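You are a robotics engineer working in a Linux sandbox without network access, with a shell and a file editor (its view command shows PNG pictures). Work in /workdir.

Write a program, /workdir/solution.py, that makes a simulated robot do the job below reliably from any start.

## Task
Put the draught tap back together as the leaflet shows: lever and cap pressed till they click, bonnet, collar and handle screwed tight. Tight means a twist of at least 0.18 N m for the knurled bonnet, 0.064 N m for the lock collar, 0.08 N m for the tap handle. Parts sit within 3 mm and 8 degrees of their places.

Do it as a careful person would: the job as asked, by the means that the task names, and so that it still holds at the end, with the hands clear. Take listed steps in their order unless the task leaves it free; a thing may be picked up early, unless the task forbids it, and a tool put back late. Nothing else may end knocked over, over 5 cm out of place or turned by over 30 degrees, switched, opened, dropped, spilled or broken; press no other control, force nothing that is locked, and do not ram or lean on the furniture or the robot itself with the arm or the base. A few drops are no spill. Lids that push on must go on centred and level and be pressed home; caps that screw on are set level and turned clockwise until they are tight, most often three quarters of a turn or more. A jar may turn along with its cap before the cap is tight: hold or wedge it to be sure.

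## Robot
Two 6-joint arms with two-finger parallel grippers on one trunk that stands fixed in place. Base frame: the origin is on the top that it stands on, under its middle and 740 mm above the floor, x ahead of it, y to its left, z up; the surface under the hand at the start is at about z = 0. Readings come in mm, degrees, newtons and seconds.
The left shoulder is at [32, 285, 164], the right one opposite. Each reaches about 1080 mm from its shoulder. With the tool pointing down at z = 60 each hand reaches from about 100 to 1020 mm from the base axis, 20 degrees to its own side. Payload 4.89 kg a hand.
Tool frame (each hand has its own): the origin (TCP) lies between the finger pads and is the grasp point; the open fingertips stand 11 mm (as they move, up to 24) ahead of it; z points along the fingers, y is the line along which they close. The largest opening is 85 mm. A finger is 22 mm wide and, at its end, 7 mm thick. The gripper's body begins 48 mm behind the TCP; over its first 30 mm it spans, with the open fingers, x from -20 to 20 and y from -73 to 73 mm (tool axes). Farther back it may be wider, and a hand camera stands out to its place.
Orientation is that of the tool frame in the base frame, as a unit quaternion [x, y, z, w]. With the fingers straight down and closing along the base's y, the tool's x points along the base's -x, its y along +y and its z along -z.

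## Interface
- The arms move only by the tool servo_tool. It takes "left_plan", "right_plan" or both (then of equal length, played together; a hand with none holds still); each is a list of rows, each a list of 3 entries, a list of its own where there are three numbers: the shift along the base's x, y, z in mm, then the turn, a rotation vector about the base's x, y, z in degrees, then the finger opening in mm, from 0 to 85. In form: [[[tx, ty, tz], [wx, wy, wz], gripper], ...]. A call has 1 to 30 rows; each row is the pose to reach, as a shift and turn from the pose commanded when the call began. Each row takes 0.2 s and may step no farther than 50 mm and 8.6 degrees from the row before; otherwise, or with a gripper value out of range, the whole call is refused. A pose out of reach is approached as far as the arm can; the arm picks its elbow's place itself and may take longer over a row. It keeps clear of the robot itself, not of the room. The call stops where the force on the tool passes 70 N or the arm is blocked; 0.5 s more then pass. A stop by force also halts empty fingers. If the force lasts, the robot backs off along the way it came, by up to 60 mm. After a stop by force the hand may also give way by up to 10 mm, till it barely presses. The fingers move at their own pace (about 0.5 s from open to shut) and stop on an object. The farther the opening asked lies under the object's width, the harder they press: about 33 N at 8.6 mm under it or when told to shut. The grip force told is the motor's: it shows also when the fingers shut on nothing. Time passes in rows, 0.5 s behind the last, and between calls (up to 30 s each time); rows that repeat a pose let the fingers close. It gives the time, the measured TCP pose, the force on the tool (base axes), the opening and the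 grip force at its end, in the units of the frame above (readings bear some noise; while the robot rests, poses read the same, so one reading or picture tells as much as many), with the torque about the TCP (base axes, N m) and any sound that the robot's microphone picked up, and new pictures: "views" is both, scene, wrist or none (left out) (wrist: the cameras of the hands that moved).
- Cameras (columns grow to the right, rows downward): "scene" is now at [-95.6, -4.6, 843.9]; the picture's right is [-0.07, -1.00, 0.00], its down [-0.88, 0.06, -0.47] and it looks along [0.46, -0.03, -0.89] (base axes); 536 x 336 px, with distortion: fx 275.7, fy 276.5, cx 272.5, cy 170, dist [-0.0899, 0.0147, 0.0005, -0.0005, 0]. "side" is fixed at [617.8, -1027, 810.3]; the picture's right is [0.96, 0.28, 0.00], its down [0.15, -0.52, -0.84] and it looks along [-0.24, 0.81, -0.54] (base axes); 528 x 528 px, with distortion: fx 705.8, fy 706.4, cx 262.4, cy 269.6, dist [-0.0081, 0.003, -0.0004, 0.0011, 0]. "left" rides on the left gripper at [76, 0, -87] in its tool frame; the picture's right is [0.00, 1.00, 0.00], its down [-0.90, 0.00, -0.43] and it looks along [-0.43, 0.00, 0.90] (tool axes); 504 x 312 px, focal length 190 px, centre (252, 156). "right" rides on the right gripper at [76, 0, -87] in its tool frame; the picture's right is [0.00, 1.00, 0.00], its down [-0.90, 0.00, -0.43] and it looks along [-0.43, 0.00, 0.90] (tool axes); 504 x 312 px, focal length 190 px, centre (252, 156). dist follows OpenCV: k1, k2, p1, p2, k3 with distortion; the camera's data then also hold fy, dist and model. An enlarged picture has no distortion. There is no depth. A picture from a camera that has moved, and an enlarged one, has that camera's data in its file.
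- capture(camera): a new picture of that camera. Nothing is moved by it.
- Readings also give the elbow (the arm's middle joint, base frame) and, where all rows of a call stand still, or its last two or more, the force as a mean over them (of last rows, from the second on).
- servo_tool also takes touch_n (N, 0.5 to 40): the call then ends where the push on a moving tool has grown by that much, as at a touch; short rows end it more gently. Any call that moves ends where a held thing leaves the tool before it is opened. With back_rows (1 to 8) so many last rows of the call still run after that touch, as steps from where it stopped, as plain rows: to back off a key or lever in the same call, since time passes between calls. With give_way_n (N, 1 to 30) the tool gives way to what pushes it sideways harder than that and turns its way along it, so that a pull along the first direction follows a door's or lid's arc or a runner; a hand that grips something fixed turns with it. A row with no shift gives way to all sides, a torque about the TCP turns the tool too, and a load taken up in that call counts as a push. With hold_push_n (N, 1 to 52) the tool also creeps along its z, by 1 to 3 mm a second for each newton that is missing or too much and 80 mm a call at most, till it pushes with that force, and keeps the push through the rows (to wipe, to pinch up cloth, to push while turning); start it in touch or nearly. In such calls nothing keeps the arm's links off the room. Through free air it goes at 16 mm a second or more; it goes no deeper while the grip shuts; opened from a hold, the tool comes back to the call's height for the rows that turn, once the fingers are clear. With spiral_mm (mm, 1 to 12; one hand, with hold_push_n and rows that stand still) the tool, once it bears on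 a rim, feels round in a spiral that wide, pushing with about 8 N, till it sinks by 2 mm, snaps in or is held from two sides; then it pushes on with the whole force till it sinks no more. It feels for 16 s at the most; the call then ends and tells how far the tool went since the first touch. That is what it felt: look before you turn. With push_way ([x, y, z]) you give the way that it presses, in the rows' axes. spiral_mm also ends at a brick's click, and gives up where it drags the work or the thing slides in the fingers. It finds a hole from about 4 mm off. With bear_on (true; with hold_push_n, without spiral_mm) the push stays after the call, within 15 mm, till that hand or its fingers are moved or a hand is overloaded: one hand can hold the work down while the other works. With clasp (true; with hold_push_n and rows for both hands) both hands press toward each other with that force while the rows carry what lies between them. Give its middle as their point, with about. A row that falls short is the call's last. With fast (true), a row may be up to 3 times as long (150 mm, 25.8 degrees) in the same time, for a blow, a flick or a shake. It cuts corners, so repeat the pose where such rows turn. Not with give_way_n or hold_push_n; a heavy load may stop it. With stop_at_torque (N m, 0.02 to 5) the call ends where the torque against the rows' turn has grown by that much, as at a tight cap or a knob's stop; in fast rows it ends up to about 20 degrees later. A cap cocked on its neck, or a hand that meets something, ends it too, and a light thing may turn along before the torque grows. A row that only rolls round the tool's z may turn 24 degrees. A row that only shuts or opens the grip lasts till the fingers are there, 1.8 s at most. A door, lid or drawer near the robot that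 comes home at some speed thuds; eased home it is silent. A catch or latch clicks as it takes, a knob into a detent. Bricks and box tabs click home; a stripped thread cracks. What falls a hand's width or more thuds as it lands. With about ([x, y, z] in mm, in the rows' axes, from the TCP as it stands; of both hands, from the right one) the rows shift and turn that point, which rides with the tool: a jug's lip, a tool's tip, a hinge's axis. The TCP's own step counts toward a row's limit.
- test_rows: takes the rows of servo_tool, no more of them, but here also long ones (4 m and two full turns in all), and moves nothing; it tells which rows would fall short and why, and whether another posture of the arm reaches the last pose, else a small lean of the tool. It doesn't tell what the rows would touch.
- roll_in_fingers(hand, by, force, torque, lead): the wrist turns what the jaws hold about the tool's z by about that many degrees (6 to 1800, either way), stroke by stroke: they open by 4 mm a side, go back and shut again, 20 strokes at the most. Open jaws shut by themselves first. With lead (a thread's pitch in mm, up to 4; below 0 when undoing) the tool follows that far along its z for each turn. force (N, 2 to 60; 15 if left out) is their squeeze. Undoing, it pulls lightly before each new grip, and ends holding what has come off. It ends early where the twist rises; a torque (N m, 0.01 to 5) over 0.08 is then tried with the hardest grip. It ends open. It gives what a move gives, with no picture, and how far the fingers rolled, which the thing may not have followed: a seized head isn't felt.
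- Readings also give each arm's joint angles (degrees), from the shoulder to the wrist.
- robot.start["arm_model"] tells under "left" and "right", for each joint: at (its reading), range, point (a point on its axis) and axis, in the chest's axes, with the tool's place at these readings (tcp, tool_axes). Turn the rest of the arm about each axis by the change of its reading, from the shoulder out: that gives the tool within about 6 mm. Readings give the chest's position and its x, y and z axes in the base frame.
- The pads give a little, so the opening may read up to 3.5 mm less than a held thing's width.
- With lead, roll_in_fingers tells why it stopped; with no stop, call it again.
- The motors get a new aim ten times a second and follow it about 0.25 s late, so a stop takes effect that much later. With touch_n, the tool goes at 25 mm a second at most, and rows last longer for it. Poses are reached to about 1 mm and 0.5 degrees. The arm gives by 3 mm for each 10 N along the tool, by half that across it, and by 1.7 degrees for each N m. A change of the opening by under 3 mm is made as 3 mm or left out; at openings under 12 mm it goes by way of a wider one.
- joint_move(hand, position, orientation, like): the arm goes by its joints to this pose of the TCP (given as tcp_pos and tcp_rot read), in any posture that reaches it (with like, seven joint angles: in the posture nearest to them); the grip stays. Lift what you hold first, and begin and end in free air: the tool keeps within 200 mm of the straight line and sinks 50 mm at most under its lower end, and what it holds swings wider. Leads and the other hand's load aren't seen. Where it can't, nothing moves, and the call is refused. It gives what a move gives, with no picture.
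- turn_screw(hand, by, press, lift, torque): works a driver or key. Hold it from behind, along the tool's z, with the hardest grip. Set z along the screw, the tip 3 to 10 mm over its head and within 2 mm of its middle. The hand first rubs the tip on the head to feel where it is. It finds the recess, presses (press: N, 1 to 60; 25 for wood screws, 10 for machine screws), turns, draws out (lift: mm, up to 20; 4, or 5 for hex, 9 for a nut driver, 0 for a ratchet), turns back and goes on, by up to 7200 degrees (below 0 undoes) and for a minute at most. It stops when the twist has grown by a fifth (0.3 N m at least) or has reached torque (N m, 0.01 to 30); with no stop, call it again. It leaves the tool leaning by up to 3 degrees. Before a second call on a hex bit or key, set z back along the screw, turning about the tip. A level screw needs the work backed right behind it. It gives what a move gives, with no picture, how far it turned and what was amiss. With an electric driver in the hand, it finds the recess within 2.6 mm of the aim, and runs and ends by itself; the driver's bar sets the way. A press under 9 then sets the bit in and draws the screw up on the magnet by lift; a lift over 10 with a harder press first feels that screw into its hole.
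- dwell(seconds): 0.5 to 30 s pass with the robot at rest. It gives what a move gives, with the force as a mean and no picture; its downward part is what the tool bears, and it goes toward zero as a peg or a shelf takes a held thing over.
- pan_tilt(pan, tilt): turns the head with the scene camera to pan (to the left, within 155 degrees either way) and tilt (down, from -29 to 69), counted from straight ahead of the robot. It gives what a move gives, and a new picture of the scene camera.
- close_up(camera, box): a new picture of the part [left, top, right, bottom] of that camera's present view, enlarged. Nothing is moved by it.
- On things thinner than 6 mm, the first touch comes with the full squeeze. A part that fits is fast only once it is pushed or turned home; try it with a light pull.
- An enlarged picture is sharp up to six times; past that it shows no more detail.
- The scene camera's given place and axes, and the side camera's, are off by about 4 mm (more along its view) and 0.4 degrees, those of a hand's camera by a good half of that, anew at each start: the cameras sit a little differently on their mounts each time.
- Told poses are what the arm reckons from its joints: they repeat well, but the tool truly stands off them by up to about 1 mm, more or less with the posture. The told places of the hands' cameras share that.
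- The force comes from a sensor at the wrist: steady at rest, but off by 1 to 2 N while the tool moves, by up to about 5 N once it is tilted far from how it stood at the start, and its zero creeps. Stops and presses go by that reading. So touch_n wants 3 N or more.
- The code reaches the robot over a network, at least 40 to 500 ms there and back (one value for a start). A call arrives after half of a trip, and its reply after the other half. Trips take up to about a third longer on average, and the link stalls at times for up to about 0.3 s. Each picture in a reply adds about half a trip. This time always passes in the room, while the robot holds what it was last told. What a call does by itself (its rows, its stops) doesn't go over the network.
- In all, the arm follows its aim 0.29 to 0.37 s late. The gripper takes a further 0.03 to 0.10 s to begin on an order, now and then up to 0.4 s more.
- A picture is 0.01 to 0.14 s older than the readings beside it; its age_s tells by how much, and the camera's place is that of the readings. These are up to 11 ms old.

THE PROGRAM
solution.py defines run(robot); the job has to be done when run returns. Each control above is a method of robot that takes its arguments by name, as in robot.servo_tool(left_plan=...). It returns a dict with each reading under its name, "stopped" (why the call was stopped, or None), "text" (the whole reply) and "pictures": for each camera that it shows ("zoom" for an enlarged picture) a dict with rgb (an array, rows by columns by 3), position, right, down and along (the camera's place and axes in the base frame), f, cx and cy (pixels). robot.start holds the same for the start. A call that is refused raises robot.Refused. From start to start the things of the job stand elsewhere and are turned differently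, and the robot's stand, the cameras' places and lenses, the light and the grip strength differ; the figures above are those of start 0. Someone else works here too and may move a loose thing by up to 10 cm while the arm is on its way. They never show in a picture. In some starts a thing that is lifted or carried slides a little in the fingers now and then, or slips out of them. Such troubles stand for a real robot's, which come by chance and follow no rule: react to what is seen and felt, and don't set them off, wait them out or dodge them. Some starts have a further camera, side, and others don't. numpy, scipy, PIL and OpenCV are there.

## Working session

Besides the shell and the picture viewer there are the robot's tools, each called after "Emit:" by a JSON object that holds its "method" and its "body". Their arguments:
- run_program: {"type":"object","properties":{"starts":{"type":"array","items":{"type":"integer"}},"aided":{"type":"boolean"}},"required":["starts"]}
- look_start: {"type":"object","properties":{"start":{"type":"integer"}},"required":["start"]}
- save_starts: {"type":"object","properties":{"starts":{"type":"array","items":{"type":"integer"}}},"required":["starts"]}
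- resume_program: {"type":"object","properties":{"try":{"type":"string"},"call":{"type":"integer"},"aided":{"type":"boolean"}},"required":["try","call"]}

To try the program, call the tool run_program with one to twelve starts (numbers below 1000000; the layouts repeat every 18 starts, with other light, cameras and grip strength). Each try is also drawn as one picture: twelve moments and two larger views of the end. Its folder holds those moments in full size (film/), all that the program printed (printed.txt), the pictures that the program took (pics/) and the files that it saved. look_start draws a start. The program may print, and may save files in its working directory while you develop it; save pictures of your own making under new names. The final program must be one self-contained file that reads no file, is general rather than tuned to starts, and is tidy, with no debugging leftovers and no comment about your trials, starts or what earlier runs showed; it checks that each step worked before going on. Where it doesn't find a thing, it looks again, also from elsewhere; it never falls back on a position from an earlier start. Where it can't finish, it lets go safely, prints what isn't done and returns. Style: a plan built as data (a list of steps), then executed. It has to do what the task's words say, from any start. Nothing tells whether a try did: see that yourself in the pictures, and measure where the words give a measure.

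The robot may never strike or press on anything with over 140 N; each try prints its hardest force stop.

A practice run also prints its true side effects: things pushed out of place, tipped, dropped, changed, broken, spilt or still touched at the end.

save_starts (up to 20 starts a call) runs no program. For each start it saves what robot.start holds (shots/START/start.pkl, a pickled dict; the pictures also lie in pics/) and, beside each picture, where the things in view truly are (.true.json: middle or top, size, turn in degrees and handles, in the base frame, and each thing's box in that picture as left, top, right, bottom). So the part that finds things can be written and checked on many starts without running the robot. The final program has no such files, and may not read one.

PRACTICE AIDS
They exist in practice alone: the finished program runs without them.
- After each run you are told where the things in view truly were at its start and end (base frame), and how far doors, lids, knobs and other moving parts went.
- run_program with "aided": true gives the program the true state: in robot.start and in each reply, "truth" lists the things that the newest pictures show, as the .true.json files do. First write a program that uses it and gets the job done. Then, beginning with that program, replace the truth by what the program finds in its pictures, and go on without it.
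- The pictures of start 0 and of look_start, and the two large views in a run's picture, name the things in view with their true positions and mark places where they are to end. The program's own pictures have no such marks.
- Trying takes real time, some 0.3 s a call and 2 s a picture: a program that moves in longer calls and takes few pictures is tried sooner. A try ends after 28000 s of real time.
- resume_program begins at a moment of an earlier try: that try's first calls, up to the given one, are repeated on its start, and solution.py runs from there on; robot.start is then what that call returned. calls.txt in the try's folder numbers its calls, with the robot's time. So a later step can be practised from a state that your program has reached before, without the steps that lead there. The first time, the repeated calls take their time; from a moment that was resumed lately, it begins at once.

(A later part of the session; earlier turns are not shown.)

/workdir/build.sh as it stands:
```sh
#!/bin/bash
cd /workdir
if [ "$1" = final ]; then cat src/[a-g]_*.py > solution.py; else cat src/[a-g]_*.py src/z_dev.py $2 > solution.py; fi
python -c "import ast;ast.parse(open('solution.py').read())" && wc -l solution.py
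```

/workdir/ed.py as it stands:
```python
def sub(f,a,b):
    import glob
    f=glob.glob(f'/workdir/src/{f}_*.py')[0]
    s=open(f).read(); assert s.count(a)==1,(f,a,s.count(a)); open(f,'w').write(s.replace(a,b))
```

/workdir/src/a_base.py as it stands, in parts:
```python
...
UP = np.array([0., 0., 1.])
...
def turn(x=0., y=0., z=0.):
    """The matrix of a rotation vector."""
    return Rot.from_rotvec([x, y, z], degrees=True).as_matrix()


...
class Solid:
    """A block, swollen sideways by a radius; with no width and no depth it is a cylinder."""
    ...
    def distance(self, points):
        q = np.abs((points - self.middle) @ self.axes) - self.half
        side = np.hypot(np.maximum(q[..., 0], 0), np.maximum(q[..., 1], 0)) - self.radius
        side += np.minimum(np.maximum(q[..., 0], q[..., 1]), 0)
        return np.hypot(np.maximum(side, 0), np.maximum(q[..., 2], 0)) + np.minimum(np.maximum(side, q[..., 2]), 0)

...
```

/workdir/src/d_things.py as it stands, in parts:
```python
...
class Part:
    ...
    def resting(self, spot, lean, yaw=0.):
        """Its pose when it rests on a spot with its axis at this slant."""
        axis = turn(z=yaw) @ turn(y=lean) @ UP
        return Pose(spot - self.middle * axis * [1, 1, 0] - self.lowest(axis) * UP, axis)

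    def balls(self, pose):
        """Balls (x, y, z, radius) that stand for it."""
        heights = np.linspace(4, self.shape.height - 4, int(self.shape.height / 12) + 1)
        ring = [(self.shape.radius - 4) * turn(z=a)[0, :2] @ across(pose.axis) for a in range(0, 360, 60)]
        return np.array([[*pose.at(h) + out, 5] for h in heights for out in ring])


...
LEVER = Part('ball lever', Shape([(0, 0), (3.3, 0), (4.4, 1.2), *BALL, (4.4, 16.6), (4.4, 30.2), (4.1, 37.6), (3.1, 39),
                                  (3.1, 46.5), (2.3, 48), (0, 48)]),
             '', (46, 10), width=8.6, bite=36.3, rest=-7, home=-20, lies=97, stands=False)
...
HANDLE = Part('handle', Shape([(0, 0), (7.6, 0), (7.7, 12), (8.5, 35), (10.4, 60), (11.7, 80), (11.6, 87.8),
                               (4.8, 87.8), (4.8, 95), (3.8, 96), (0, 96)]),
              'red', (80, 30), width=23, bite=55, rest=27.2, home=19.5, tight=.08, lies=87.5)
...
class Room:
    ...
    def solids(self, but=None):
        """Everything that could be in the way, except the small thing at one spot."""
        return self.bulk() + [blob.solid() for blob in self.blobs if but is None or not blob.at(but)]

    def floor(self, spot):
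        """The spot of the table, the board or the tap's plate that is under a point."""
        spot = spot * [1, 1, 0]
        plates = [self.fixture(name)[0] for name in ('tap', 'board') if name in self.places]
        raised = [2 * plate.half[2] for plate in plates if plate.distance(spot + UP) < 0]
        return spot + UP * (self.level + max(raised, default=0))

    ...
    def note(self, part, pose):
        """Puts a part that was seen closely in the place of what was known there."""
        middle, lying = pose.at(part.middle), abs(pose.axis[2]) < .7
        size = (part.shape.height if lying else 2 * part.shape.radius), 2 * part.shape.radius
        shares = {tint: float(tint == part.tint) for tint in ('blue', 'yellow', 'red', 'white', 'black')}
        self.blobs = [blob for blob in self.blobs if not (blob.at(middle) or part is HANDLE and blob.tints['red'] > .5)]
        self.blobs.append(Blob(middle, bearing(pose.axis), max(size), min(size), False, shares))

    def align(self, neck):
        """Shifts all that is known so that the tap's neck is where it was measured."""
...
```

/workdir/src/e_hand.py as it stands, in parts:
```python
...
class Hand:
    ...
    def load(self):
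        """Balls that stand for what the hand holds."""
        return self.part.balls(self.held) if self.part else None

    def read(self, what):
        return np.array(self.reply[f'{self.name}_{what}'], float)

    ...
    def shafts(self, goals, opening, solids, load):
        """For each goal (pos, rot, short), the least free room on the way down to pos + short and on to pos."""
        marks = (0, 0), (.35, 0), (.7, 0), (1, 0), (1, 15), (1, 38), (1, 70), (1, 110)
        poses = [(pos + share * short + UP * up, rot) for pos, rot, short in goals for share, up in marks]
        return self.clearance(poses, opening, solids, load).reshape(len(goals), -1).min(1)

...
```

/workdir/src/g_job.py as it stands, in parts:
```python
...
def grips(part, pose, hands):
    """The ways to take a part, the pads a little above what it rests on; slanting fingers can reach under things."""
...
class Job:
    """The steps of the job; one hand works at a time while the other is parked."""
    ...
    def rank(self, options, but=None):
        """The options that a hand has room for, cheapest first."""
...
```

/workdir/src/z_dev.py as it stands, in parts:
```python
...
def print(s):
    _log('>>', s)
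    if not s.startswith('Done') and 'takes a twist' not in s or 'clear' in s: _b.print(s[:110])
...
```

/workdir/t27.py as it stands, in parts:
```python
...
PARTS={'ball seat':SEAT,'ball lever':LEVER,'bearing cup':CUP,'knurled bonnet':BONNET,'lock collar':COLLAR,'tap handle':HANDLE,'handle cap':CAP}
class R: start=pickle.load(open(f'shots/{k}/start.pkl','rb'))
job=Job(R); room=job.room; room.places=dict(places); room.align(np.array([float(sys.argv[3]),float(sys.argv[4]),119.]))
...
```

Emit:
{"method": "run_program", "body": {"starts": [241,244,248,251], "aided": true}}

```text
start 241: the program ran to its end; ended at 1080 s after 558 calls; force stops 0; side effects: none; picture: runs/067_start241/film.png
truly, at the start (base frame, mm): ball seat middle [390.0, 223.0, 5.0], turned 80.0 degrees; bearing cup middle [435.0, -30.0, 5.0], turned 120.0 degrees; ball lever middle [175.0, -119.0, 6.0], turned -102.0 degrees; knurled bonnet middle [188.0, 50.0, 9.0], turned 158.0 degrees; lock collar middle [482.0, -15.0, 5.0], turned 84.0 degrees; tap handle middle [417.0, -209.0, 58.0], turned -87.0 degrees; handle cap middle [304.0, -186.0, 10.0], turned 33.0 degrees; tap leaflet middle [637.0, 20.0, 133.0], turned -98.0 degrees; drying board middle [415.0, -174.0, 14.0], turned -87.0 degrees
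truly, at the end (base frame, mm): ball seat middle [325.0, 20.0, 103.0], turned 41.0 degrees; bearing cup middle [325.0, 21.0, 119.0], turned 70.0 degrees; ball lever middle [325.0, 20.0, 122.0], turned -144.0 degrees; knurled bonnet middle [325.0, 20.0, 118.0], turned 81.0 degrees; lock collar middle [325.0, 20.0, 134.0], turned 101.0 degrees; tap handle middle [325.0, 20.0, 186.0], turned 44.0 degrees; handle cap middle [325.0, 20.0, 236.0], turned 141.0 degrees
planted ball seat (6, -14)
planted ball lever (4, 12)
planted bearing cup (-10, -6)
planted bonnet (-8, 4)
bonnet: no hand can get at the bonnet; looking again
planted lock collar (10, 18)
planted cap (-8, 2)
Done: move the hands clear.

start 244: the program ran to its end; ended at 1052 s after 564 calls; force stops 0; side effects: none; picture: runs/067_start244/film.png
truly, at the start (base frame, mm): ball seat middle [185.0, 97.0, 5.0], turned 29.0 degrees; bearing cup middle [236.0, 2.0, 5.0], turned 174.0 degrees; ball lever middle [357.0, 8.0, 6.0], turned -51.0 degrees; knurled bonnet middle [76.0, 230.0, 9.0], turned 130.0 degrees; lock collar middle [216.0, 315.0, 5.0], turned 55.0 degrees; tap handle middle [357.0, -122.0, 58.0], turned -85.0 degrees; handle cap middle [255.0, -214.0, 10.0], turned -61.0 degrees; tap leaflet middle [541.0, 234.0, 133.0], turned -106.0 degrees; drying board middle [354.0, -87.0, 14.0], turned -85.0 degrees
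truly, at the end (base frame, mm): ball seat middle [275.0, 120.0, 103.0], turned -171.0 degrees; bearing cup middle [275.0, 120.0, 119.0], turned -139.0 degrees; ball lever middle [275.0, 120.0, 122.0], turned 49.0 degrees; knurled bonnet middle [275.0, 120.0, 118.0], turned 127.0 degrees; lock collar middle [275.0, 120.0, 134.0], turned -156.0 degrees; tap handle middle [275.0, 120.0, 186.0], turned 42.0 degrees; handle cap middle [275.0, 120.0, 236.0], turned 160.0 degrees; tap leaflet middle [541.0, 234.0, 133.0], turned -106.0 degrees
planted ball seat (-12, 0)
ball seat: the fingers closed to 0 mm, not on the ball seat; looking again
planted ball lever (-2, -10)
cannot plant bearing cup
cannot plant bonnet
planted lock collar (4, -10)
planted cap (0, -8)
Done: move the hands clear.

start 248: the program ran to its end; ended at 1048 s after 533 calls; force stops 0; side effects: none; picture: runs/067_start248/film.png
truly, at the start (base frame, mm): ball seat middle [439.0, 30.0, 5.0], turned 138.0 degrees; bearing cup middle [354.0, -133.0, 5.0], turned 27.0 degrees; ball lever middle [344.0, -251.0, 16.0], turned -58.0 degrees; knurled bonnet middle [237.0, 2.0, 9.0], turned -139.0 degrees; lock collar middle [445.0, 91.0, 5.0], turned -139.0 degrees; tap handle middle [317.0, -282.0, 58.0], turned -100.0 degrees; handle cap middle [309.0, -133.0, 10.0], turned -163.0 degrees; tap leaflet middle [585.0, -9.0, 133.0], turned -92.0 degrees; drying board middle [323.0, -247.0, 14.0], turned -100.0 degrees
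truly, at the end (base frame, mm): ball seat middle [325.0, -30.0, 103.0], turned 75.0 degrees; bearing cup middle [325.0, -30.0, 119.0], turned 121.0 degrees; ball lever middle [325.0, -30.0, 122.0], turned 94.0 degrees; knurled bonnet middle [325.0, -30.0, 118.0], turned -17.0 degrees; lock collar middle [325.0, -30.0, 134.0], turned -7.0 degrees; tap handle middle [325.0, -30.0, 186.0], turned 25.0 degrees; handle cap middle [325.0, -30.0, 236.0], turned -103.0 degrees; drying board middle [323.0, -247.0, 14.0], turned -100.0 degrees
planted ball seat (-4, 8)
ball lever: the fingers met something on their way down to the ball lever; looking again
planted ball lever (0, 0)
planted bearing cup (8, 16)
cannot plant bonnet
planted lock collar (-10, -4)
planted cap (6, 14)
Done: move the hands clear.

start 251: the program ran to its end; ended at 1103 s after 593 calls; force stops 0; side effects: none; picture: runs/067_start251/film.png
truly, at the start (base frame, mm): ball seat middle [107.0, -2.0, 5.0], turned 156.0 degrees; bearing cup middle [390.0, -151.0, 5.0], turned -157.0 degrees; ball lever middle [475.0, -319.0, 6.0], turned -118.0 degrees; knurled bonnet middle [462.0, -86.0, 9.0], turned 11.0 degrees; lock collar middle [325.0, 22.0, 5.0], turned -34.0 degrees; tap handle middle [359.0, -368.0, 58.0], turned -62.0 degrees; handle cap middle [326.0, -195.0, 10.0], turned -103.0 degrees; tap leaflet middle [635.0, -61.0, 133.0], turned -90.0 degrees; drying board middle [343.0, -337.0, 14.0], turned -62.0 degrees
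truly, at the end (base frame, mm): ball seat middle [325.0, -80.0, 103.0], turned 138.0 degrees; bearing cup middle [325.0, -80.0, 119.0], turned -160.0 degrees; ball lever middle [325.0, -80.0, 122.0], turned -108.0 degrees; knurled bonnet middle [325.0, -80.0, 118.0], turned 123.0 degrees; lock collar middle [325.0, -80.0, 134.0], turned -180.0 degrees; tap handle middle [325.0, -80.0, 186.0], turned 10.0 degrees; handle cap middle [325.0, -80.0, 236.0], turned 126.0 degrees; drying board middle [343.0, -337.0, 14.0], turned -62.0 degrees
planted ball seat (-12, 0)
cannot plant ball lever
cannot plant bearing cup
planted bonnet (10, 20)
bonnet: no hand can get at the bonnet; looking again
lock collar: it slipped out of the fingers; looking for it
lock collar: the lock collar's thread did not take, so it may be upside down; trying again
lock collar: it slipped out of the fingers; looking for it
cannot plant cap
Done: move the hands clear.
```

```bash
cd /workdir && python - <<'EOF'
import glob,re,pickle,numpy as np
LAY=pickle.load(open('layouts.pkl','rb'))
for k in range(18):
    if len(LAY[k][0])<3:
        for f in sorted(glob.glob('runs/06*/log.txt')):
            if int(f.split('start')[1].split('/')[0])%18==k:
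                l=[x for x in open(f) if 'survey' in x][0]
                d={n:(np.array([*map(float,p.replace(',',' ').split()),0]),float(y)) for n,p,y in re.findall(r"'(\w+)': \(array\(\[(.*?)\]\), np.\w+\((.*?)\)\)",l)}
                LAY[k]=(d,LAY[k][1])
        print(k,LAY[k][0])
pickle.dump(LAY,open('layouts.pkl','wb'))
for f in sorted(glob.glob('runs/0[56]*/log.txt')):
    k=int(f.split('start')[1].split('/')[0])%18
    if k in (3,9,10,14):
        m=re.search(r'pick_out ball lever[^\n]*mid (\[.*?\]) slant ([\d.]+) yaw (-?\d+).*?(grip cost \d+ room [-\d.]+)',open(f).read(),re.S)
        if m: print(k,f[5:17],m[1],m[2],m[3],m[4])
EOF
sed -i 's/for k in range(18) for s in range(int(sys.argv\[1\]))/for k in map(int,sys.argv[2:]) for s in range(int(sys.argv[1]))/' t68.py; timeout 550 python t68.py 4 15 16 17
```

```text
16 {'leaflet': (array([446.5, 118.5,   0. ]), 5.0), 'tap': (array([224.5,  68.5,   0. ]), 0.0), 'board': (array([ 244.5, -119.5,    0. ]), 89.0)}
3 055_start129 [263.46 142.45   3.56] 97.0 -179 grip cost 1063 room 2.4
3 055_start147 [263.78 141.79   5.64] 96.9 -179 grip cost 1063 room 0.9
3 055_start201 [263.53 140.83   6.4 ] 96.9 -179 grip cost 1063 room 0.3
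3 055_start57/ [264.39 142.81   6.75] 97.2 -179 grip cost 1063 room 2.4
3 056_start129 [263.42 142.61   4.31] 97.0 -179 grip cost 1063 room 2.4
3 056_start147 [263.78 141.53   6.03] 96.9 -180 grip cost 1072 room 2.4
3 056_start201 [263.67 143.41   5.36] 97.0 -179 grip cost 1063 room 2.6
3 056_start57/ [264.15 142.92   5.42] 97.0 -179 grip cost 1063 room 2.6
14 057_start212 [ 343.02 -251.28   12.02] 96.8 9 grip cost 1054 room 2.1
3 057_start219 [263.26 141.44   5.79] 96.9 -180 grip cost 1063 room 2.3
3 058_start219 [263.17 141.72   4.71] 96.9 -179 grip cost 1063 room 2.5
9 060_start225 [294.25 -61.01   8.64] 114.4 -159 grip cost 1061 room 3.5
10 060_start226 [357.22   8.54   4.49] 97.2 -117 grip cost 1009 room 3.7
14 060_start230 [ 343.08 -251.04   12.94] 97.1 9 grip cost 1054 room 2.4
3 060_start237 [263.49 143.82   4.67] 96.9 -178 grip cost 1063 room 2.8
9 061_start243 [293.68 -62.05   6.88] 112.5 -160 grip cost 1061 room 3.2
10 061_start244 [357.    10.35   4.02] 97.2 -117 grip cost 1009 room 3.5
14 061_start248 [ 343.8  -252.23   12.58] 96.6 9 grip cost 1054 room 2.1
10 067_start244 [357.73   8.31   6.15] 96.9 -117 grip cost 1009 room 1.6
14 067_start248 [ 343.29 -252.17   12.21] 96.5 9 grip cost 1054 room 2.1
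no yaw for [9]
```

```bash
cd /workdir && cat > t69.py <<'EOF'
# how often is a part that was moved by up to 10 cm left without a grip?
exec(open("t68.py").read().split("def one(arg)")[0])
def one(arg):
    k,name,N=arg; rng=np.random.default_rng(k); p=NAMES[name]
    st=pickle.load(open(f'shots/{k}/start.pkl','rb'))
    class R:
        start=st
        class Refused(Exception): pass
        def test_rows(s,**k): return {'text':''}
    job=Job(R()); room=job.room; places,T=LAY[k]
    room.places={n:(o.copy(),float(y)) for n,(o,y) in places.items()}; room.far=740
    neck=np.r_[np.round((places['tap'][0][:2]-[25,20])/50)*50+[25,20],119]; room.align(neck)
    later=list(NAMES)[list(NAMES).index(name)+1:]
    for n in later:
        t=T[n]; c=np.array(t['centre'],float); q=NAMES[n]; room.note(q,q.resting(np.r_[c[:2],10*(q is HANDLE)],t['tilt'],0))
    top=max([0]+[NAMES[n].home+NAMES[n].shape.height for n in list(NAMES)[:list(NAMES).index(name)]])
    if top: room.stack=[Solid(neck+UP*top/2,(0,0,top/2),13)]
    out=[]; solids=room.solids()
    while len(out)<N:
        a=rng.uniform(0,360); spot=room.floor(np.r_[T[name]['centre'][:2],0]+rng.uniform(30,100)*turn(z=a)[0]); yaw=rng.uniform(0,360)
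        pose=p.resting(spot,97 if p is LEVER else 0,yaw); b=p.balls(pose)[:,:3].copy(); b[:,2]=np.maximum(b[:,2],spot[2]+5)
        if min(s.distance(b).min() for s in solids)<4.5 or min(np.hypot(spot[0]-32,abs(spot[1])-420),999)<100: continue
        rk=job.rank(grips(p,pose,job.hands.values())); o=rk[0] if rk else None
        out.append((k,name,spot.round(),(spot-neck)[:2].round(),round(yaw),o and round(o.hand.shafts([(o.pos,o.rot,o.short)],o.gap,solids,None)[0],1)))
    return out
with Pool(2) as p: res=sum(p.map(one,[(k,n,int(sys.argv[1])) for k in range(18) for n in sys.argv[2:]]),[])
print(len(res),'none',sum(r[-1] is None for r in res),'<.5',sum(r[-1] is not None and r[-1]<.5 for r in res))
for r in res:
    if r[-1] is None or r[-1]<.5: print(*r)
EOF
time timeout 570 python t69.py 30 "ball lever"
```

```text
540 none 10 <.5 8
1 ball lever [ 323. -129.   10.] [  48. -199.] 224 None
3 ball lever [200. 112.   8.] [-25.  42.] 266 -0.4
3 ball lever [240.  64.   8.] [15. -6.] 260 -0.2
3 ball lever [205.  99.   8.] [-20.  29.] 71 None
3 ball lever [245.  80.   8.] [20. 10.] 306 None
3 ball lever [220. 150.  -0.] [-5. 80.] 267 None
3 ball lever [221. 106.   8.] [-4. 36.] 327 None
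4 ball lever [381.  91.  -0.] [56. 71.] 205 -0.0
6 ball lever [270.  33.  -0.] [-55. -37.] 322 None
9 ball lever [327. -25.   8.] [2. 5.] 217 None
9 ball lever [363.   2.   8.] [38. 32.] 255 None
9 ball lever [300. -26.   8.] [-25.   4.] 335 None
10 ball lever [388.  49.  -0.] [113. -71.] 349 -0.4
14 ball lever [ 350. -157.   -0.] [  25. -127.] 124 -0.7
16 ball lever [246.  68.   8.] [21. -2.] 346 None
16 ball lever [229.  60.   8.] [  4. -10.] 80 -0.5
16 ball lever [269.   6.  -0.] [ 44. -64.] 185 0.3
17 ball lever [ 409. -351.   -0.] [  84. -271.] 265 -0.8
real	1m6.005s
user	2m8.246s
sys	0m1.917s
```

```bash
cd /workdir && time timeout 570 python t69.py 5 "ball seat" "knurled bonnet" "handle cap"
```

```text
270 none 4 <.5 0
1 handle cap [292.  85.   8.] [17. 15.] 52 None
6 ball seat [573. 135.  -0.] [248.  65.] 298 None
8 knurled bonnet [354. -32.   8.] [29. -2.] 141 None
15 handle cap [224. -31.   8.] [-1. -1.] 304 None
real	3m32.480s
user	6m43.174s
sys	0m4.105s
```

```bash
cd /workdir && ./build.sh final && awk 'length>120' solution.py | wc -l; diff keep/final_v2.py solution.py | grep '^>' | cut -c3- ; cp solution.py keep/final_v3.py; rm -rf keep/src_v3; cp -r src keep/src_v3
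```

```text
1498 solution.py
0
    leeway: float = 4.5  # how far over its rest it may stay when it has been set on
            'white', (20, 18), width=17, bite=4, rest=-4, home=-20, leeway=2.3)
        self.heard, self.back, self.care = '', [], {}
        self.parked = self.shoulder * [1, 1, 0] + [390, -20 * self.side, 400]
    def shafts(self, goals, opening, solids, load):
        """For each goal (pos, rot, short), the least free room on the way down to pos + short and on to pos."""
        marks = (0, 0), (.35, 0), (.7, 0), (1, 0), (1, 15), (1, 38), (1, 70), (1, 110)
        poses = [(pos + share * short + UP * up, rot) for pos, rot, short in goals for share, up in marks]
        return self.clearance(poses, opening, solids, load).reshape(len(goals), -1).min(1)
        """Follows a route: slowly and by touch where its way down is narrow, or if the last one was blocked."""
        narrow = self.shafts([(*route[-1], 0)], self.gap, self.room.fixture(*FIXTURES), self.load)[0] < 8
        stopped = narrow and self.go(self.back[::-1], **self.care)
        for poses in (end if narrow else route, end):
            if stopped or self.go(poses, **({'touch_n': 8} if narrow else self.care)):
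                self.pos, self.care = self.pos + .3 * off, {}
        self.care = {'touch_n': 15}
    """A pose that a hand might go to; it comes straight down to pos + short, and from there straight on."""
    short: np.ndarray = 0.
    """The ways to take a part, the pads a little above what it rests on; slanting fingers can reach under things."""
    over = (part.shape.height - part.bite if pose.axis[2] > .7 else 2 * part.shape.radius) + 12
    def astride(yaws, pitches, high, asides=(0,), extra=0):
            ways.append((yaw, pitch, point + ahead * turn(z=yaw)[:, 0], extra + 5 * abs(aside)))
        pitches = (15, -15, 30, -30, 45, -45) if pose.axis[2] > 0 else (45, -45)
        for raised in (0, 2.3):
            astride(range(0, 360, 15), pitches, raised + (part.bite if part is HANDLE else 1.2), extra=30 * raised)
            astride(along + 90, (40, -40), 1.2, extra=HANDLING)
            astride(along + 90, (0, 15, -15, 30, -30, 45, -45), 11)
            entries = [(UP * over, 0)] + [(-65 * rot[:, 2], HANDLING)] * (abs(pitch) > 20 and part is not HANDLE)
            options += [Option(cost + more + 20 * (9 - play), hand, pos, rot, span + play, short)
                        for hand, play, (short, more) in product(hands, (9, 4), entries)]
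        """The options that a hand has room for, cheapest first."""
            for option, room in zip(own, hand.shafts([(o.pos, o.rot, o.short) for o in own], gap, solids, hand.load)):
                squeeze = 8 * max(0, 12 - room) + HANDLING * (2.5 - room) * (room < 1.5)
                if room > -1:
                    ranked.append((option.cost + effort + squeeze, option))
    def go_to(self, options, but=None, suits=lambda option: True):
        """Brings a hand to, or just short of, the best option that it has a way to; None if there is none."""
            route = hand.route(option.pos + option.short, option.rot, [(option.pos, option.rot)])
        """A hand camera's picture of what is within half of a point: from above, or aslant if it is hidden there."""
        ways = [(.08, 30, 0), (.6, 70, 150)] if half < 60 else [(.08, 30, 0)]
        for yaw, rise, (slope, gap, cost) in product(range(0, 360, 20), (0, 45, 90, 150), ways):
            eye = point + UP * height + rot[:, 0] * max(slope * height, half - .22 * height)
            cost += rise / 3 + 300 * (not self.room.in_sight(eye, point, solids))
            options += [Option(cost, hand, eye - rot @ hand.camera, rot, gap) for hand in hands or self.hands.values()]
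        plates = [(self.room.fixture(name)[0].middle, 62) for name in ('board', 'tap') if name in self.room.places]
        plates, tried = [*plates, (tap, 35)], []
                yield plates.pop(0)
            eye = option.pos + option.short + option.rot @ option.hand.camera

        def comes_out(grip):
            goal, load = (grip.pos + grip.short / 2, grip.rot, grip.short / 2), rough.into(grip.pos, grip.rot)
            return grip.hand.shafts([goal], grip.gap, self.room.fixture('tap')[2:], part.balls(load))[0] > -1.5

        option = self.go_to(options, middle, comes_out)
        hand, short = option.hand, option.short
        hand.go([(option.pos + short - 4 * unit(short), option.rot)])
            hand.go([(option.pos + short, option.rot)])
            hand.shift(short)
        hand.shift(short, 8)
            cost = np.linalg.norm(pos - hand.pos) / 10 - min(free, 110)
            options.append(Option(cost, hand, pos, rot, hand.gap, 15 * UP))
        option = self.go_to(options, suits=better) or self.go_to(options)
        if self.height() > part.rest + part.leeway:
```

```bash
cd /workdir && python - <<'EOF'
from ed import sub
sub('g', "    short: np.ndarray = 0.\n", "    short: np.ndarray | float = 0.\n")
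EOF
./build.sh final && python -c "import solution; print(len(solution.PLAN))" && cp solution.py keep/final_v3.py && rm -rf keep/src_v3 && cp -r src keep/src_v3 && md5sum solution.py
```

```text
1498 solution.py
11
984c90244142fab086d60a16a1ba78c3  solution.py
```

Emit:
{"method": "run_program", "body": {"starts": [273,274,275,276,277,278,279,280,281,282,283,284]}}

```text
start 273: the program ran to its end; ended at 335 s after 223 calls; force stops 0; side effects: none; picture: runs/068_start273/film.png
truly, at the start (base frame, mm): ball seat middle [179.0, 209.0, 5.0], turned 141.0 degrees; bearing cup middle [188.0, -27.0, 5.0], turned -35.0 degrees; ball lever middle [264.0, 142.0, 6.0], turned -87.0 degrees; knurled bonnet middle [-30.0, 160.0, 9.0], turned 137.0 degrees; lock collar middle [324.0, 216.0, 5.0], turned -63.0 degrees; tap handle middle [214.0, -172.0, 58.0], turned -72.0 degrees; handle cap middle [49.0, -115.0, 10.0], turned -50.0 degrees; tap leaflet middle [524.0, 142.0, 133.0], turned -94.0 degrees; drying board middle [203.0, -139.0, 14.0], turned -72.0 degrees
truly, at the end (base frame, mm): ball seat middle [386.0, 278.0, 8.0], turned 176.0 degrees; bearing cup middle [188.0, -27.0, 5.0], turned -35.0 degrees; ball lever middle [264.0, 142.0, 6.0], turned -87.0 degrees; knurled bonnet middle [-30.0, 160.0, 9.0], turned 137.0 degrees; lock collar middle [324.0, 216.0, 5.0], turned -63.0 degrees; tap handle middle [214.0, -172.0, 58.0], turned -72.0 degrees; handle cap middle [49.0, -115.0, 10.0], turned -50.0 degrees; tap leaflet middle [524.0, 142.0, 133.0], turned -94.0 degrees
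Done: find the tap.
Done: measure the neck with the left hand.
Done: measure the neck with the right hand.
Stopped: the ball seat cannot be found within reach. Not done: drop in the ball seat; press in the ball lever; put on the bearing cup; screw on the bonnet; screw on the lock collar; screw on the handle; press on the cap; move the hands clear.

start 274: the program ran to its end; ended at 586 s after 355 calls; force stops 0; side effects: none; picture: runs/068_start274/film.png
truly, at the start (base frame, mm): ball seat middle [409.0, -15.0, 5.0], turned 137.0 degrees; bearing cup middle [451.0, -60.0, 5.0], turned 111.0 degrees; ball lever middle [419.0, 155.0, 6.0], turned 123.0 degrees; knurled bonnet middle [131.0, 135.0, 9.0], turned 56.0 degrees; lock collar middle [318.0, 186.0, 5.0], turned 80.0 degrees; tap handle middle [410.0, -197.0, 58.0], turned -100.0 degrees; handle cap middle [223.0, 62.0, 10.0], turned -129.0 degrees; tap leaflet middle [609.0, 48.0, 133.0], turned -80.0 degrees; drying board middle [415.0, -162.0, 14.0], turned -100.0 degrees
truly, at the end (base frame, mm): ball seat middle [325.0, 20.0, 104.0], turned 137.0 degrees; bearing cup middle [451.0, -60.0, 5.0], turned 111.0 degrees; ball lever middle [380.0, 281.0, 6.0], turned 148.0 degrees; knurled bonnet middle [131.0, 135.0, 9.0], turned 56.0 degrees; lock collar middle [288.0, 134.0, 5.0], turned 92.0 degrees; tap handle middle [410.0, -197.0, 58.0], turned -100.0 degrees; handle cap middle [223.0, 62.0, 10.0], turned -129.0 degrees
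Done: find the tap.
Done: measure the neck with the left hand.
Done: measure the neck with the right hand.
Done: drop in the ball seat.
ball lever: it slipped out of the fingers; looking for it
Stopped: the ball lever is not in its place. Not done: press in the ball lever; put on the bearing cup; screw on the bonnet; screw on the lock collar; screw on the handle; press on the cap; move the hands clear.

start 275: the program ran to its end; ended at 747 s after 376 calls; force stops 0; side effects: none; picture: runs/068_start275/film.png
truly, at the start (base frame, mm): ball seat middle [342.0, -112.0, 5.0], turned 93.0 degrees; bearing cup middle [297.0, -204.0, 5.0], turned -170.0 degrees; ball lever middle [245.0, -306.0, 6.0], turned -94.0 degrees; knurled bonnet middle [422.0, 303.0, 9.0], turned 134.0 degrees; lock collar middle [339.0, 351.0, 5.0], turned 175.0 degrees; tap handle middle [438.0, -173.0, 58.0], turned -86.0 degrees; handle cap middle [181.0, -59.0, 10.0], turned -97.0 degrees; tap leaflet middle [593.0, -17.0, 133.0], turned -89.0 degrees; drying board middle [436.0, -138.0, 14.0], turned -86.0 degrees
truly, at the end (base frame, mm): ball seat middle [325.0, 20.0, 104.0], turned 92.0 degrees; bearing cup middle [325.0, 20.0, 119.0], turned 177.0 degrees; ball lever middle [325.0, 20.0, 122.0], turned 153.0 degrees; knurled bonnet middle [325.0, 20.0, 118.0], turned -75.0 degrees; lock collar middle [325.0, 20.0, 134.0], turned 67.0 degrees; tap handle middle [325.0, 20.0, 186.0], turned -28.0 degrees; handle cap middle [325.0, 20.0, 236.0], turned -118.0 degrees
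Done: find the tap.
Done: measure the neck with the left hand.
Done: measure the neck with the right hand.
Done: drop in the ball seat.
ball lever: the ball lever is no longer as it was seen; looking again
Done: press in the ball lever.
Done: put on the bearing cup.
bonnet: it takes a twist of 0.25 N m
Done: screw on the bonnet.
lock collar: it takes a twist of 0.17 N m
Done: screw on the lock collar.
handle: it takes a twist of 0.25 N m
Done: screw on the handle.
Done: press on the cap.
Done: move the hands clear.

start 276: the program ran to its end; ended at 664 s after 377 calls; force stops 0; side effects: none; picture: runs/068_start276/film.png
truly, at the start (base frame, mm): ball seat middle [475.0, 141.0, 5.0], turned -137.0 degrees; bearing cup middle [432.0, 96.0, 5.0], turned 75.0 degrees; ball lever middle [222.0, 24.0, 6.0], turned -26.0 degrees; knurled bonnet middle [270.0, 174.0, 9.0], turned -126.0 degrees; lock collar middle [170.0, -47.0, 5.0], turned -147.0 degrees; tap handle middle [365.0, -119.0, 58.0], turned -101.0 degrees; handle cap middle [324.0, 188.0, 10.0], turned 174.0 degrees; tap leaflet middle [630.0, -22.0, 133.0], turned -83.0 degrees; drying board middle [371.0, -85.0, 14.0], turned -101.0 degrees
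truly, at the end (base frame, mm): ball seat middle [325.0, 70.0, 104.0], turned -139.0 degrees; bearing cup middle [325.0, 70.0, 119.0], turned 43.0 degrees; ball lever middle [325.0, 70.0, 122.0], turned 103.0 degrees; knurled bonnet middle [325.0, 70.0, 118.0], turned 85.0 degrees; lock collar middle [325.0, 70.0, 134.0], turned -163.0 degrees; tap handle middle [325.0, 70.0, 186.0], turned -54.0 degrees; handle cap middle [325.0, 70.0, 236.0], turned 168.0 degrees
Done: find the tap.
Done: measure the neck with the left hand.
Done: measure the neck with the right hand.
Done: drop in the ball seat.
Done: press in the ball lever.
Done: put on the bearing cup.
bonnet: it takes a twist of 0.31 N m
Done: screw on the bonnet.
lock collar: it takes a twist of 0.14 N m
Done: screw on the lock collar.
handle: it takes a twist of 0.24 N m
Done: screw on the handle.
Done: press on the cap.
Done: move the hands clear.

start 277: the program ran to its end; ended at 649 s after 365 calls; force stops 0; side effects: none; picture: runs/068_start277/film.png
truly, at the start (base frame, mm): ball seat middle [390.0, 223.0, 5.0], turned 80.0 degrees; bearing cup middle [435.0, -30.0, 5.0], turned 120.0 degrees; ball lever middle [175.0, -119.0, 6.0], turned -102.0 degrees; knurled bonnet middle [188.0, 50.0, 9.0], turned 158.0 degrees; lock collar middle [482.0, -15.0, 5.0], turned 84.0 degrees; tap handle middle [416.0, -209.0, 58.0], turned -87.0 degrees; handle cap middle [304.0, -186.0, 10.0], turned 33.0 degrees; tap leaflet middle [637.0, 20.0, 133.0], turned -98.0 degrees; drying board middle [415.0, -174.0, 14.0], turned -87.0 degrees
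truly, at the end (base frame, mm): ball seat middle [325.0, 20.0, 103.0], turned 55.0 degrees; bearing cup middle [325.0, 20.0, 119.0], turned 97.0 degrees; ball lever middle [325.0, 20.0, 122.0], turned 111.0 degrees; knurled bonnet middle [325.0, 20.0, 118.0], turned 3.0 degrees; lock collar middle [325.0, 20.0, 134.0], turned 96.0 degrees; tap handle middle [325.0, 20.0, 186.0], turned -30.0 degrees; handle cap middle [325.0, 20.0, 236.0], turned 32.0 degrees
Done: find the tap.
Done: measure the neck with the left hand.
Done: measure the neck with the right hand.
ball seat: the ball seat is no longer as it was seen; looking again
Done: drop in the ball seat.
Done: press in the ball lever.
Done: put on the bearing cup.
bonnet: it takes a twist of 0.26 N m
Done: screw on the bonnet.
lock collar: it takes a twist of 0.15 N m
Done: screw on the lock collar.
handle: it takes a twist of 0.24 N m
Done: screw on the handle.
Done: press on the cap.
Done: move the hands clear.

start 278: the program ran to its end; ended at 639 s after 330 calls; force stops 0; side effects: none; picture: runs/068_start278/film.png
truly, at the start (base frame, mm): ball seat middle [470.0, -95.0, 5.0], turned 111.0 degrees; bearing cup middle [480.0, -21.0, 5.0], turned 117.0 degrees; ball lever middle [197.0, -58.0, 6.0], turned -90.0 degrees; knurled bonnet middle [332.0, -120.0, 9.0], turned 11.0 degrees; lock collar middle [235.0, 28.0, 5.0], turned 13.0 degrees; tap handle middle [392.0, -276.0, 58.0], turned -123.0 degrees; handle cap middle [312.0, -256.0, 10.0], turned -100.0 degrees; tap leaflet middle [613.0, 58.0, 133.0], turned -90.0 degrees; drying board middle [411.0, -247.0, 14.0], turned -123.0 degrees
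truly, at the end (base frame, mm): ball seat middle [325.0, -30.0, 103.0], turned 109.0 degrees; bearing cup middle [325.0, -29.0, 119.0], turned 88.0 degrees; ball lever middle [325.0, -30.0, 122.0], turned -30.0 degrees; knurled bonnet middle [325.0, -30.0, 118.0], turned -105.0 degrees; lock collar middle [325.0, -30.0, 134.0], turned -62.0 degrees; tap handle middle [325.0, -30.0, 186.0], turned 6.0 degrees; handle cap middle [325.0, -30.0, 236.0], turned -105.0 degrees; drying board middle [411.0, -247.0, 14.0], turned -123.0 degrees
Done: find the tap.
Done: measure the neck with the left hand.
Done: measure the neck with the right hand.
Done: drop in the ball seat.
Done: press in the ball lever.
Done: put on the bearing cup.
bonnet: it takes a twist of 0.32 N m
Done: screw on the bonnet.
lock collar: it takes a twist of 0.18 N m
Done: screw on the lock collar.
handle: it takes a twist of 0.29 N m
Done: screw on the handle.
Done: press on the cap.
Done: move the hands clear.

start 279: the program ran to its end; ended at 1066 s after 559 calls; force stops 0; side effects: none; picture: runs/068_start279/film.png
truly, at the start (base frame, mm): ball seat middle [310.0, -151.0, 5.0], turned -109.0 degrees; bearing cup middle [180.0, -105.0, 5.0], turned 61.0 degrees; ball lever middle [293.0, -61.0, 12.0], turned -143.0 degrees; knurled bonnet middle [435.0, 139.0, 9.0], turned -13.0 degrees; lock collar middle [435.0, 70.0, 5.0], turned -21.0 degrees; tap handle middle [464.0, -246.0, 58.0], turned -60.0 degrees; handle cap middle [189.0, 67.0, 10.0], turned -48.0 degrees; tap leaflet middle [617.0, 118.0, 133.0], turned -94.0 degrees; drying board middle [446.0, -215.0, 14.0], turned -60.0 degrees
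truly, at the end (base frame, mm): ball seat middle [325.0, -30.0, 104.0], turned -112.0 degrees; bearing cup middle [325.0, -30.0, 119.0], turned 40.0 degrees; ball lever middle [325.0, -30.0, 122.0], turned -100.0 degrees; knurled bonnet middle [325.0, -30.0, 118.0], turned 148.0 degrees; lock collar middle [325.0, -30.0, 134.0], turned -90.0 degrees; tap handle middle [325.0, -30.0, 186.0], turned -6.0 degrees; handle cap middle [325.0, -30.0, 236.0], turned -48.0 degrees; drying board middle [446.0, -215.0, 14.0], turned -60.0 degrees
Done: find the tap.
Done: measure the neck with the left hand.
Done: measure the neck with the right hand.
Done: drop in the ball seat.
Done: press in the ball lever.
bearing cup: the bearing cup is no longer as it was seen; looking again
Done: put on the bearing cup.
bonnet: the bonnet is no longer as it was seen; looking again
bonnet: the bonnet is no longer as it was seen; looking again
bonnet: the bonnet is no longer as it was seen; looking again
bonnet: the bonnet is no longer as it was seen; looking again
bonnet: it takes a twist of 0.34 N m
Done: screw on the bonnet.
lock collar: it takes a twist of 0.20 N m
Done: screw on the lock collar.
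handle: it takes a twist of 0.21 N m
Done: screw on the handle.
Done: press on the cap.
Done: move the hands clear.

start 280: the program ran to its end; ended at 800 s after 433 calls; force stops 0; side effects: none; picture: runs/068_start280/film.png
truly, at the start (base frame, mm): ball seat middle [185.0, 97.0, 5.0], turned 29.0 degrees; bearing cup middle [236.0, 2.0, 5.0], turned 174.0 degrees; ball lever middle [357.0, 8.0, 6.0], turned -51.0 degrees; knurled bonnet middle [76.0, 230.0, 9.0], turned 130.0 degrees; lock collar middle [216.0, 315.0, 5.0], turned 55.0 degrees; tap handle middle [357.0, -122.0, 58.0], turned -85.0 degrees; handle cap middle [255.0, -214.0, 10.0], turned -61.0 degrees; tap leaflet middle [541.0, 234.0, 133.0], turned -106.0 degrees; drying board middle [354.0, -87.0, 14.0], turned -85.0 degrees
truly, at the end (base frame, mm): ball seat middle [275.0, 120.0, 103.0], turned 25.0 degrees; bearing cup middle [275.0, 120.0, 119.0], turned 147.0 degrees; ball lever middle [275.0, 120.0, 122.0], turned -132.0 degrees; knurled bonnet middle [275.0, 120.0, 118.0], turned -15.0 degrees; lock collar middle [275.0, 120.0, 134.0], turned 59.0 degrees; tap handle middle [275.0, 120.0, 186.0], turned -26.0 degrees; handle cap middle [275.0, 120.0, 236.0], turned -53.0 degrees; tap leaflet middle [541.0, 234.0, 133.0], turned -106.0 degrees
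Done: find the tap.
Done: measure the neck with the left hand.
Done: measure the neck with the right hand.
Done: drop in the ball seat.
Done: press in the ball lever.
Done: put on the bearing cup.
bonnet: it takes a twist of 0.41 N m
Done: screw on the bonnet.
lock collar: it takes a twist of 0.17 N m
Done: screw on the lock collar.
handle: it takes a twist of 0.29 N m
Done: screw on the handle.
cap: the cap is no longer as it was seen; looking again
Done: press on the cap.
Done: move the hands clear.

start 281: the program ran to its end; ended at 649 s after 367 calls; force stops 0; side effects: none; picture: runs/068_start281/film.png
truly, at the start (base frame, mm): ball seat middle [223.0, 290.0, 5.0], turned 17.0 degrees; bearing cup middle [311.0, -306.0, 5.0], turned 108.0 degrees; ball lever middle [366.0, 22.0, 6.0], turned 29.0 degrees; knurled bonnet middle [411.0, 155.0, 9.0], turned 113.0 degrees; lock collar middle [411.0, 100.0, 5.0], turned 171.0 degrees; tap handle middle [307.0, -167.0, 58.0], turned -96.0 degrees; handle cap middle [407.0, -45.0, 10.0], turned 101.0 degrees; tap leaflet middle [581.0, 112.0, 133.0], turned -85.0 degrees; drying board middle [310.0, -132.0, 14.0], turned -96.0 degrees
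truly, at the end (base frame, mm): ball seat middle [275.0, 70.0, 103.0], turned 23.0 degrees; bearing cup middle [275.0, 70.0, 119.0], turned 103.0 degrees; ball lever middle [275.0, 70.0, 122.0], turned -110.0 degrees; knurled bonnet middle [275.0, 70.0, 118.0], turned -85.0 degrees; lock collar middle [275.0, 70.0, 134.0], turned 158.0 degrees; tap handle middle [275.0, 70.0, 186.0], turned -49.0 degrees; handle cap middle [275.0, 70.0, 236.0], turned 107.0 degrees; tap leaflet middle [581.0, 112.0, 133.0], turned -85.0 degrees
Done: find the tap.
Done: measure the neck with the left hand.
Done: measure the neck with the right hand.
Done: drop in the ball seat.
Done: press in the ball lever.
Done: put on the bearing cup.
bonnet: it takes a twist of 0.40 N m
Done: screw on the bonnet.
lock collar: it takes a twist of 0.15 N m
Done: screw on the lock collar.
handle: it takes a twist of 0.40 N m
Done: screw on the handle.
Done: press on the cap.
Done: move the hands clear.

start 282: the program ran to its end; ended at 850 s after 414 calls; force stops 0; side effects: none; picture: runs/068_start282/film.png
truly, at the start (base frame, mm): ball seat middle [385.0, 137.0, 5.0], turned -149.0 degrees; bearing cup middle [440.0, -68.0, 5.0], turned -13.0 degrees; ball lever middle [253.0, -169.0, 6.0], turned -94.0 degrees; knurled bonnet middle [322.0, -53.0, 9.0], turned 100.0 degrees; lock collar middle [178.0, 0.0, 5.0], turned 144.0 degrees; tap handle middle [386.0, -229.0, 58.0], turned -91.0 degrees; handle cap middle [214.0, -109.0, 10.0], turned 21.0 degrees; tap leaflet middle [595.0, 12.0, 133.0], turned -86.0 degrees; drying board middle [386.0, -194.0, 14.0], turned -91.0 degrees
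truly, at the end (base frame, mm): ball seat middle [325.0, 20.0, 104.0], turned -159.0 degrees; bearing cup middle [325.0, 20.0, 119.0], turned -55.0 degrees; ball lever middle [325.0, 20.0, 122.0], turned 55.0 degrees; knurled bonnet middle [325.0, 20.0, 118.0], turned -25.0 degrees; lock collar middle [325.0, 20.0, 134.0], turned 91.0 degrees; tap handle middle [325.0, 20.0, 186.0], turned 43.0 degrees; handle cap middle [325.0, 20.0, 236.0], turned 27.0 degrees; drying board middle [386.0, -194.0, 14.0], turned -91.0 degrees
Done: find the tap.
Done: measure the neck with the left hand.
Done: measure the neck with the right hand.
Done: drop in the ball seat.
ball lever: it slipped out of the fingers; looking for it
Done: press in the ball lever.
bearing cup: it slipped out of the fingers; looking for it
Done: put on the bearing cup.
bonnet: it takes a twist of 0.23 N m
Done: screw on the bonnet.
lock collar: it takes a twist of 0.16 N m
Done: screw on the lock collar.
handle: it takes a twist of 0.21 N m
Done: screw on the handle.
Done: press on the cap.
Done: move the hands clear.

start 283: the program ran to its end; ended at 687 s after 373 calls; force stops 0; side effects: none; picture: runs/068_start283/film.png
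truly, at the start (base frame, mm): ball seat middle [274.0, 151.0, 5.0], turned -59.0 degrees; bearing cup middle [256.0, -269.0, 5.0], turned -82.0 degrees; ball lever middle [151.0, -98.0, 6.0], turned -92.0 degrees; knurled bonnet middle [404.0, -3.0, 9.0], turned -70.0 degrees; lock collar middle [397.0, 198.0, 5.0], turned -31.0 degrees; tap handle middle [376.0, -262.0, 58.0], turned -77.0 degrees; handle cap middle [322.0, 84.0, 10.0], turned 0.0 degrees; tap leaflet middle [566.0, 79.0, 133.0], turned -98.0 degrees; drying board middle [368.0, -228.0, 14.0], turned -77.0 degrees
truly, at the end (base frame, mm): ball seat middle [275.0, -30.0, 104.0], turned -63.0 degrees; bearing cup middle [275.0, -30.0, 119.0], turned -101.0 degrees; ball lever middle [275.0, -30.0, 122.0], turned 108.0 degrees; knurled bonnet middle [275.0, -30.0, 118.0], turned 58.0 degrees; lock collar middle [275.0, -30.0, 134.0], turned -55.0 degrees; tap handle middle [275.0, -30.0, 186.0], turned -21.0 degrees; handle cap middle [275.0, -30.0, 236.0], turned -4.0 degrees; drying board middle [368.0, -228.0, 14.0], turned -77.0 degrees
Done: find the tap.
Done: measure the neck with the left hand.
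Done: measure the neck with the right hand.
Done: drop in the ball seat.
Done: press in the ball lever.
bearing cup: it slipped out of the fingers; looking for it
Done: put on the bearing cup.
bonnet: it takes a twist of 0.24 N m
Done: screw on the bonnet.
lock collar: the lock collar is no longer as it was seen; looking again
lock collar: it takes a twist of 0.15 N m
Done: screw on the lock collar.
handle: it takes a twist of 0.23 N m
Done: screw on the handle.
Done: press on the cap.
Done: move the hands clear.

start 284: the program ran to its end; ended at 623 s after 367 calls; force stops 0; side effects: none; picture: runs/068_start284/film.png
truly, at the start (base frame, mm): ball seat middle [439.0, 30.0, 5.0], turned 138.0 degrees; bearing cup middle [354.0, -133.0, 5.0], turned 26.0 degrees; ball lever middle [344.0, -251.0, 16.0], turned -58.0 degrees; knurled bonnet middle [237.0, 1.0, 9.0], turned -139.0 degrees; lock collar middle [445.0, 90.0, 5.0], turned -139.0 degrees; tap handle middle [317.0, -282.0, 58.0], turned -100.0 degrees; handle cap middle [309.0, -133.0, 10.0], turned -163.0 degrees; tap leaflet middle [585.0, -9.0, 133.0], turned -92.0 degrees
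truly, at the end (base frame, mm): ball seat middle [325.0, -30.0, 103.0], turned 133.0 degrees; bearing cup middle [326.0, -30.0, 119.0], turned -6.0 degrees; ball lever middle [325.0, -30.0, 122.0], turned 147.0 degrees; knurled bonnet middle [325.0, -30.0, 118.0], turned 29.0 degrees; lock collar middle [325.0, -30.0, 134.0], turned -26.0 degrees; tap handle middle [325.0, -30.0, 186.0], turned -45.0 degrees; handle cap middle [325.0, -30.0, 236.0], turned -169.0 degrees; drying board middle [323.0, -247.0, 14.0], turned -100.0 degrees
Done: find the tap.
Done: measure the neck with the left hand.
Done: measure the neck with the right hand.
Done: drop in the ball seat.
Done: press in the ball lever.
Done: put on the bearing cup.
bonnet: it takes a twist of 0.25 N m
Done: screw on the bonnet.
lock collar: it takes a twist of 0.13 N m
Done: screw on the lock collar.
handle: it takes a twist of 0.21 N m
Done: screw on the handle.
Done: press on the cap.
Done: move the hands clear.
```

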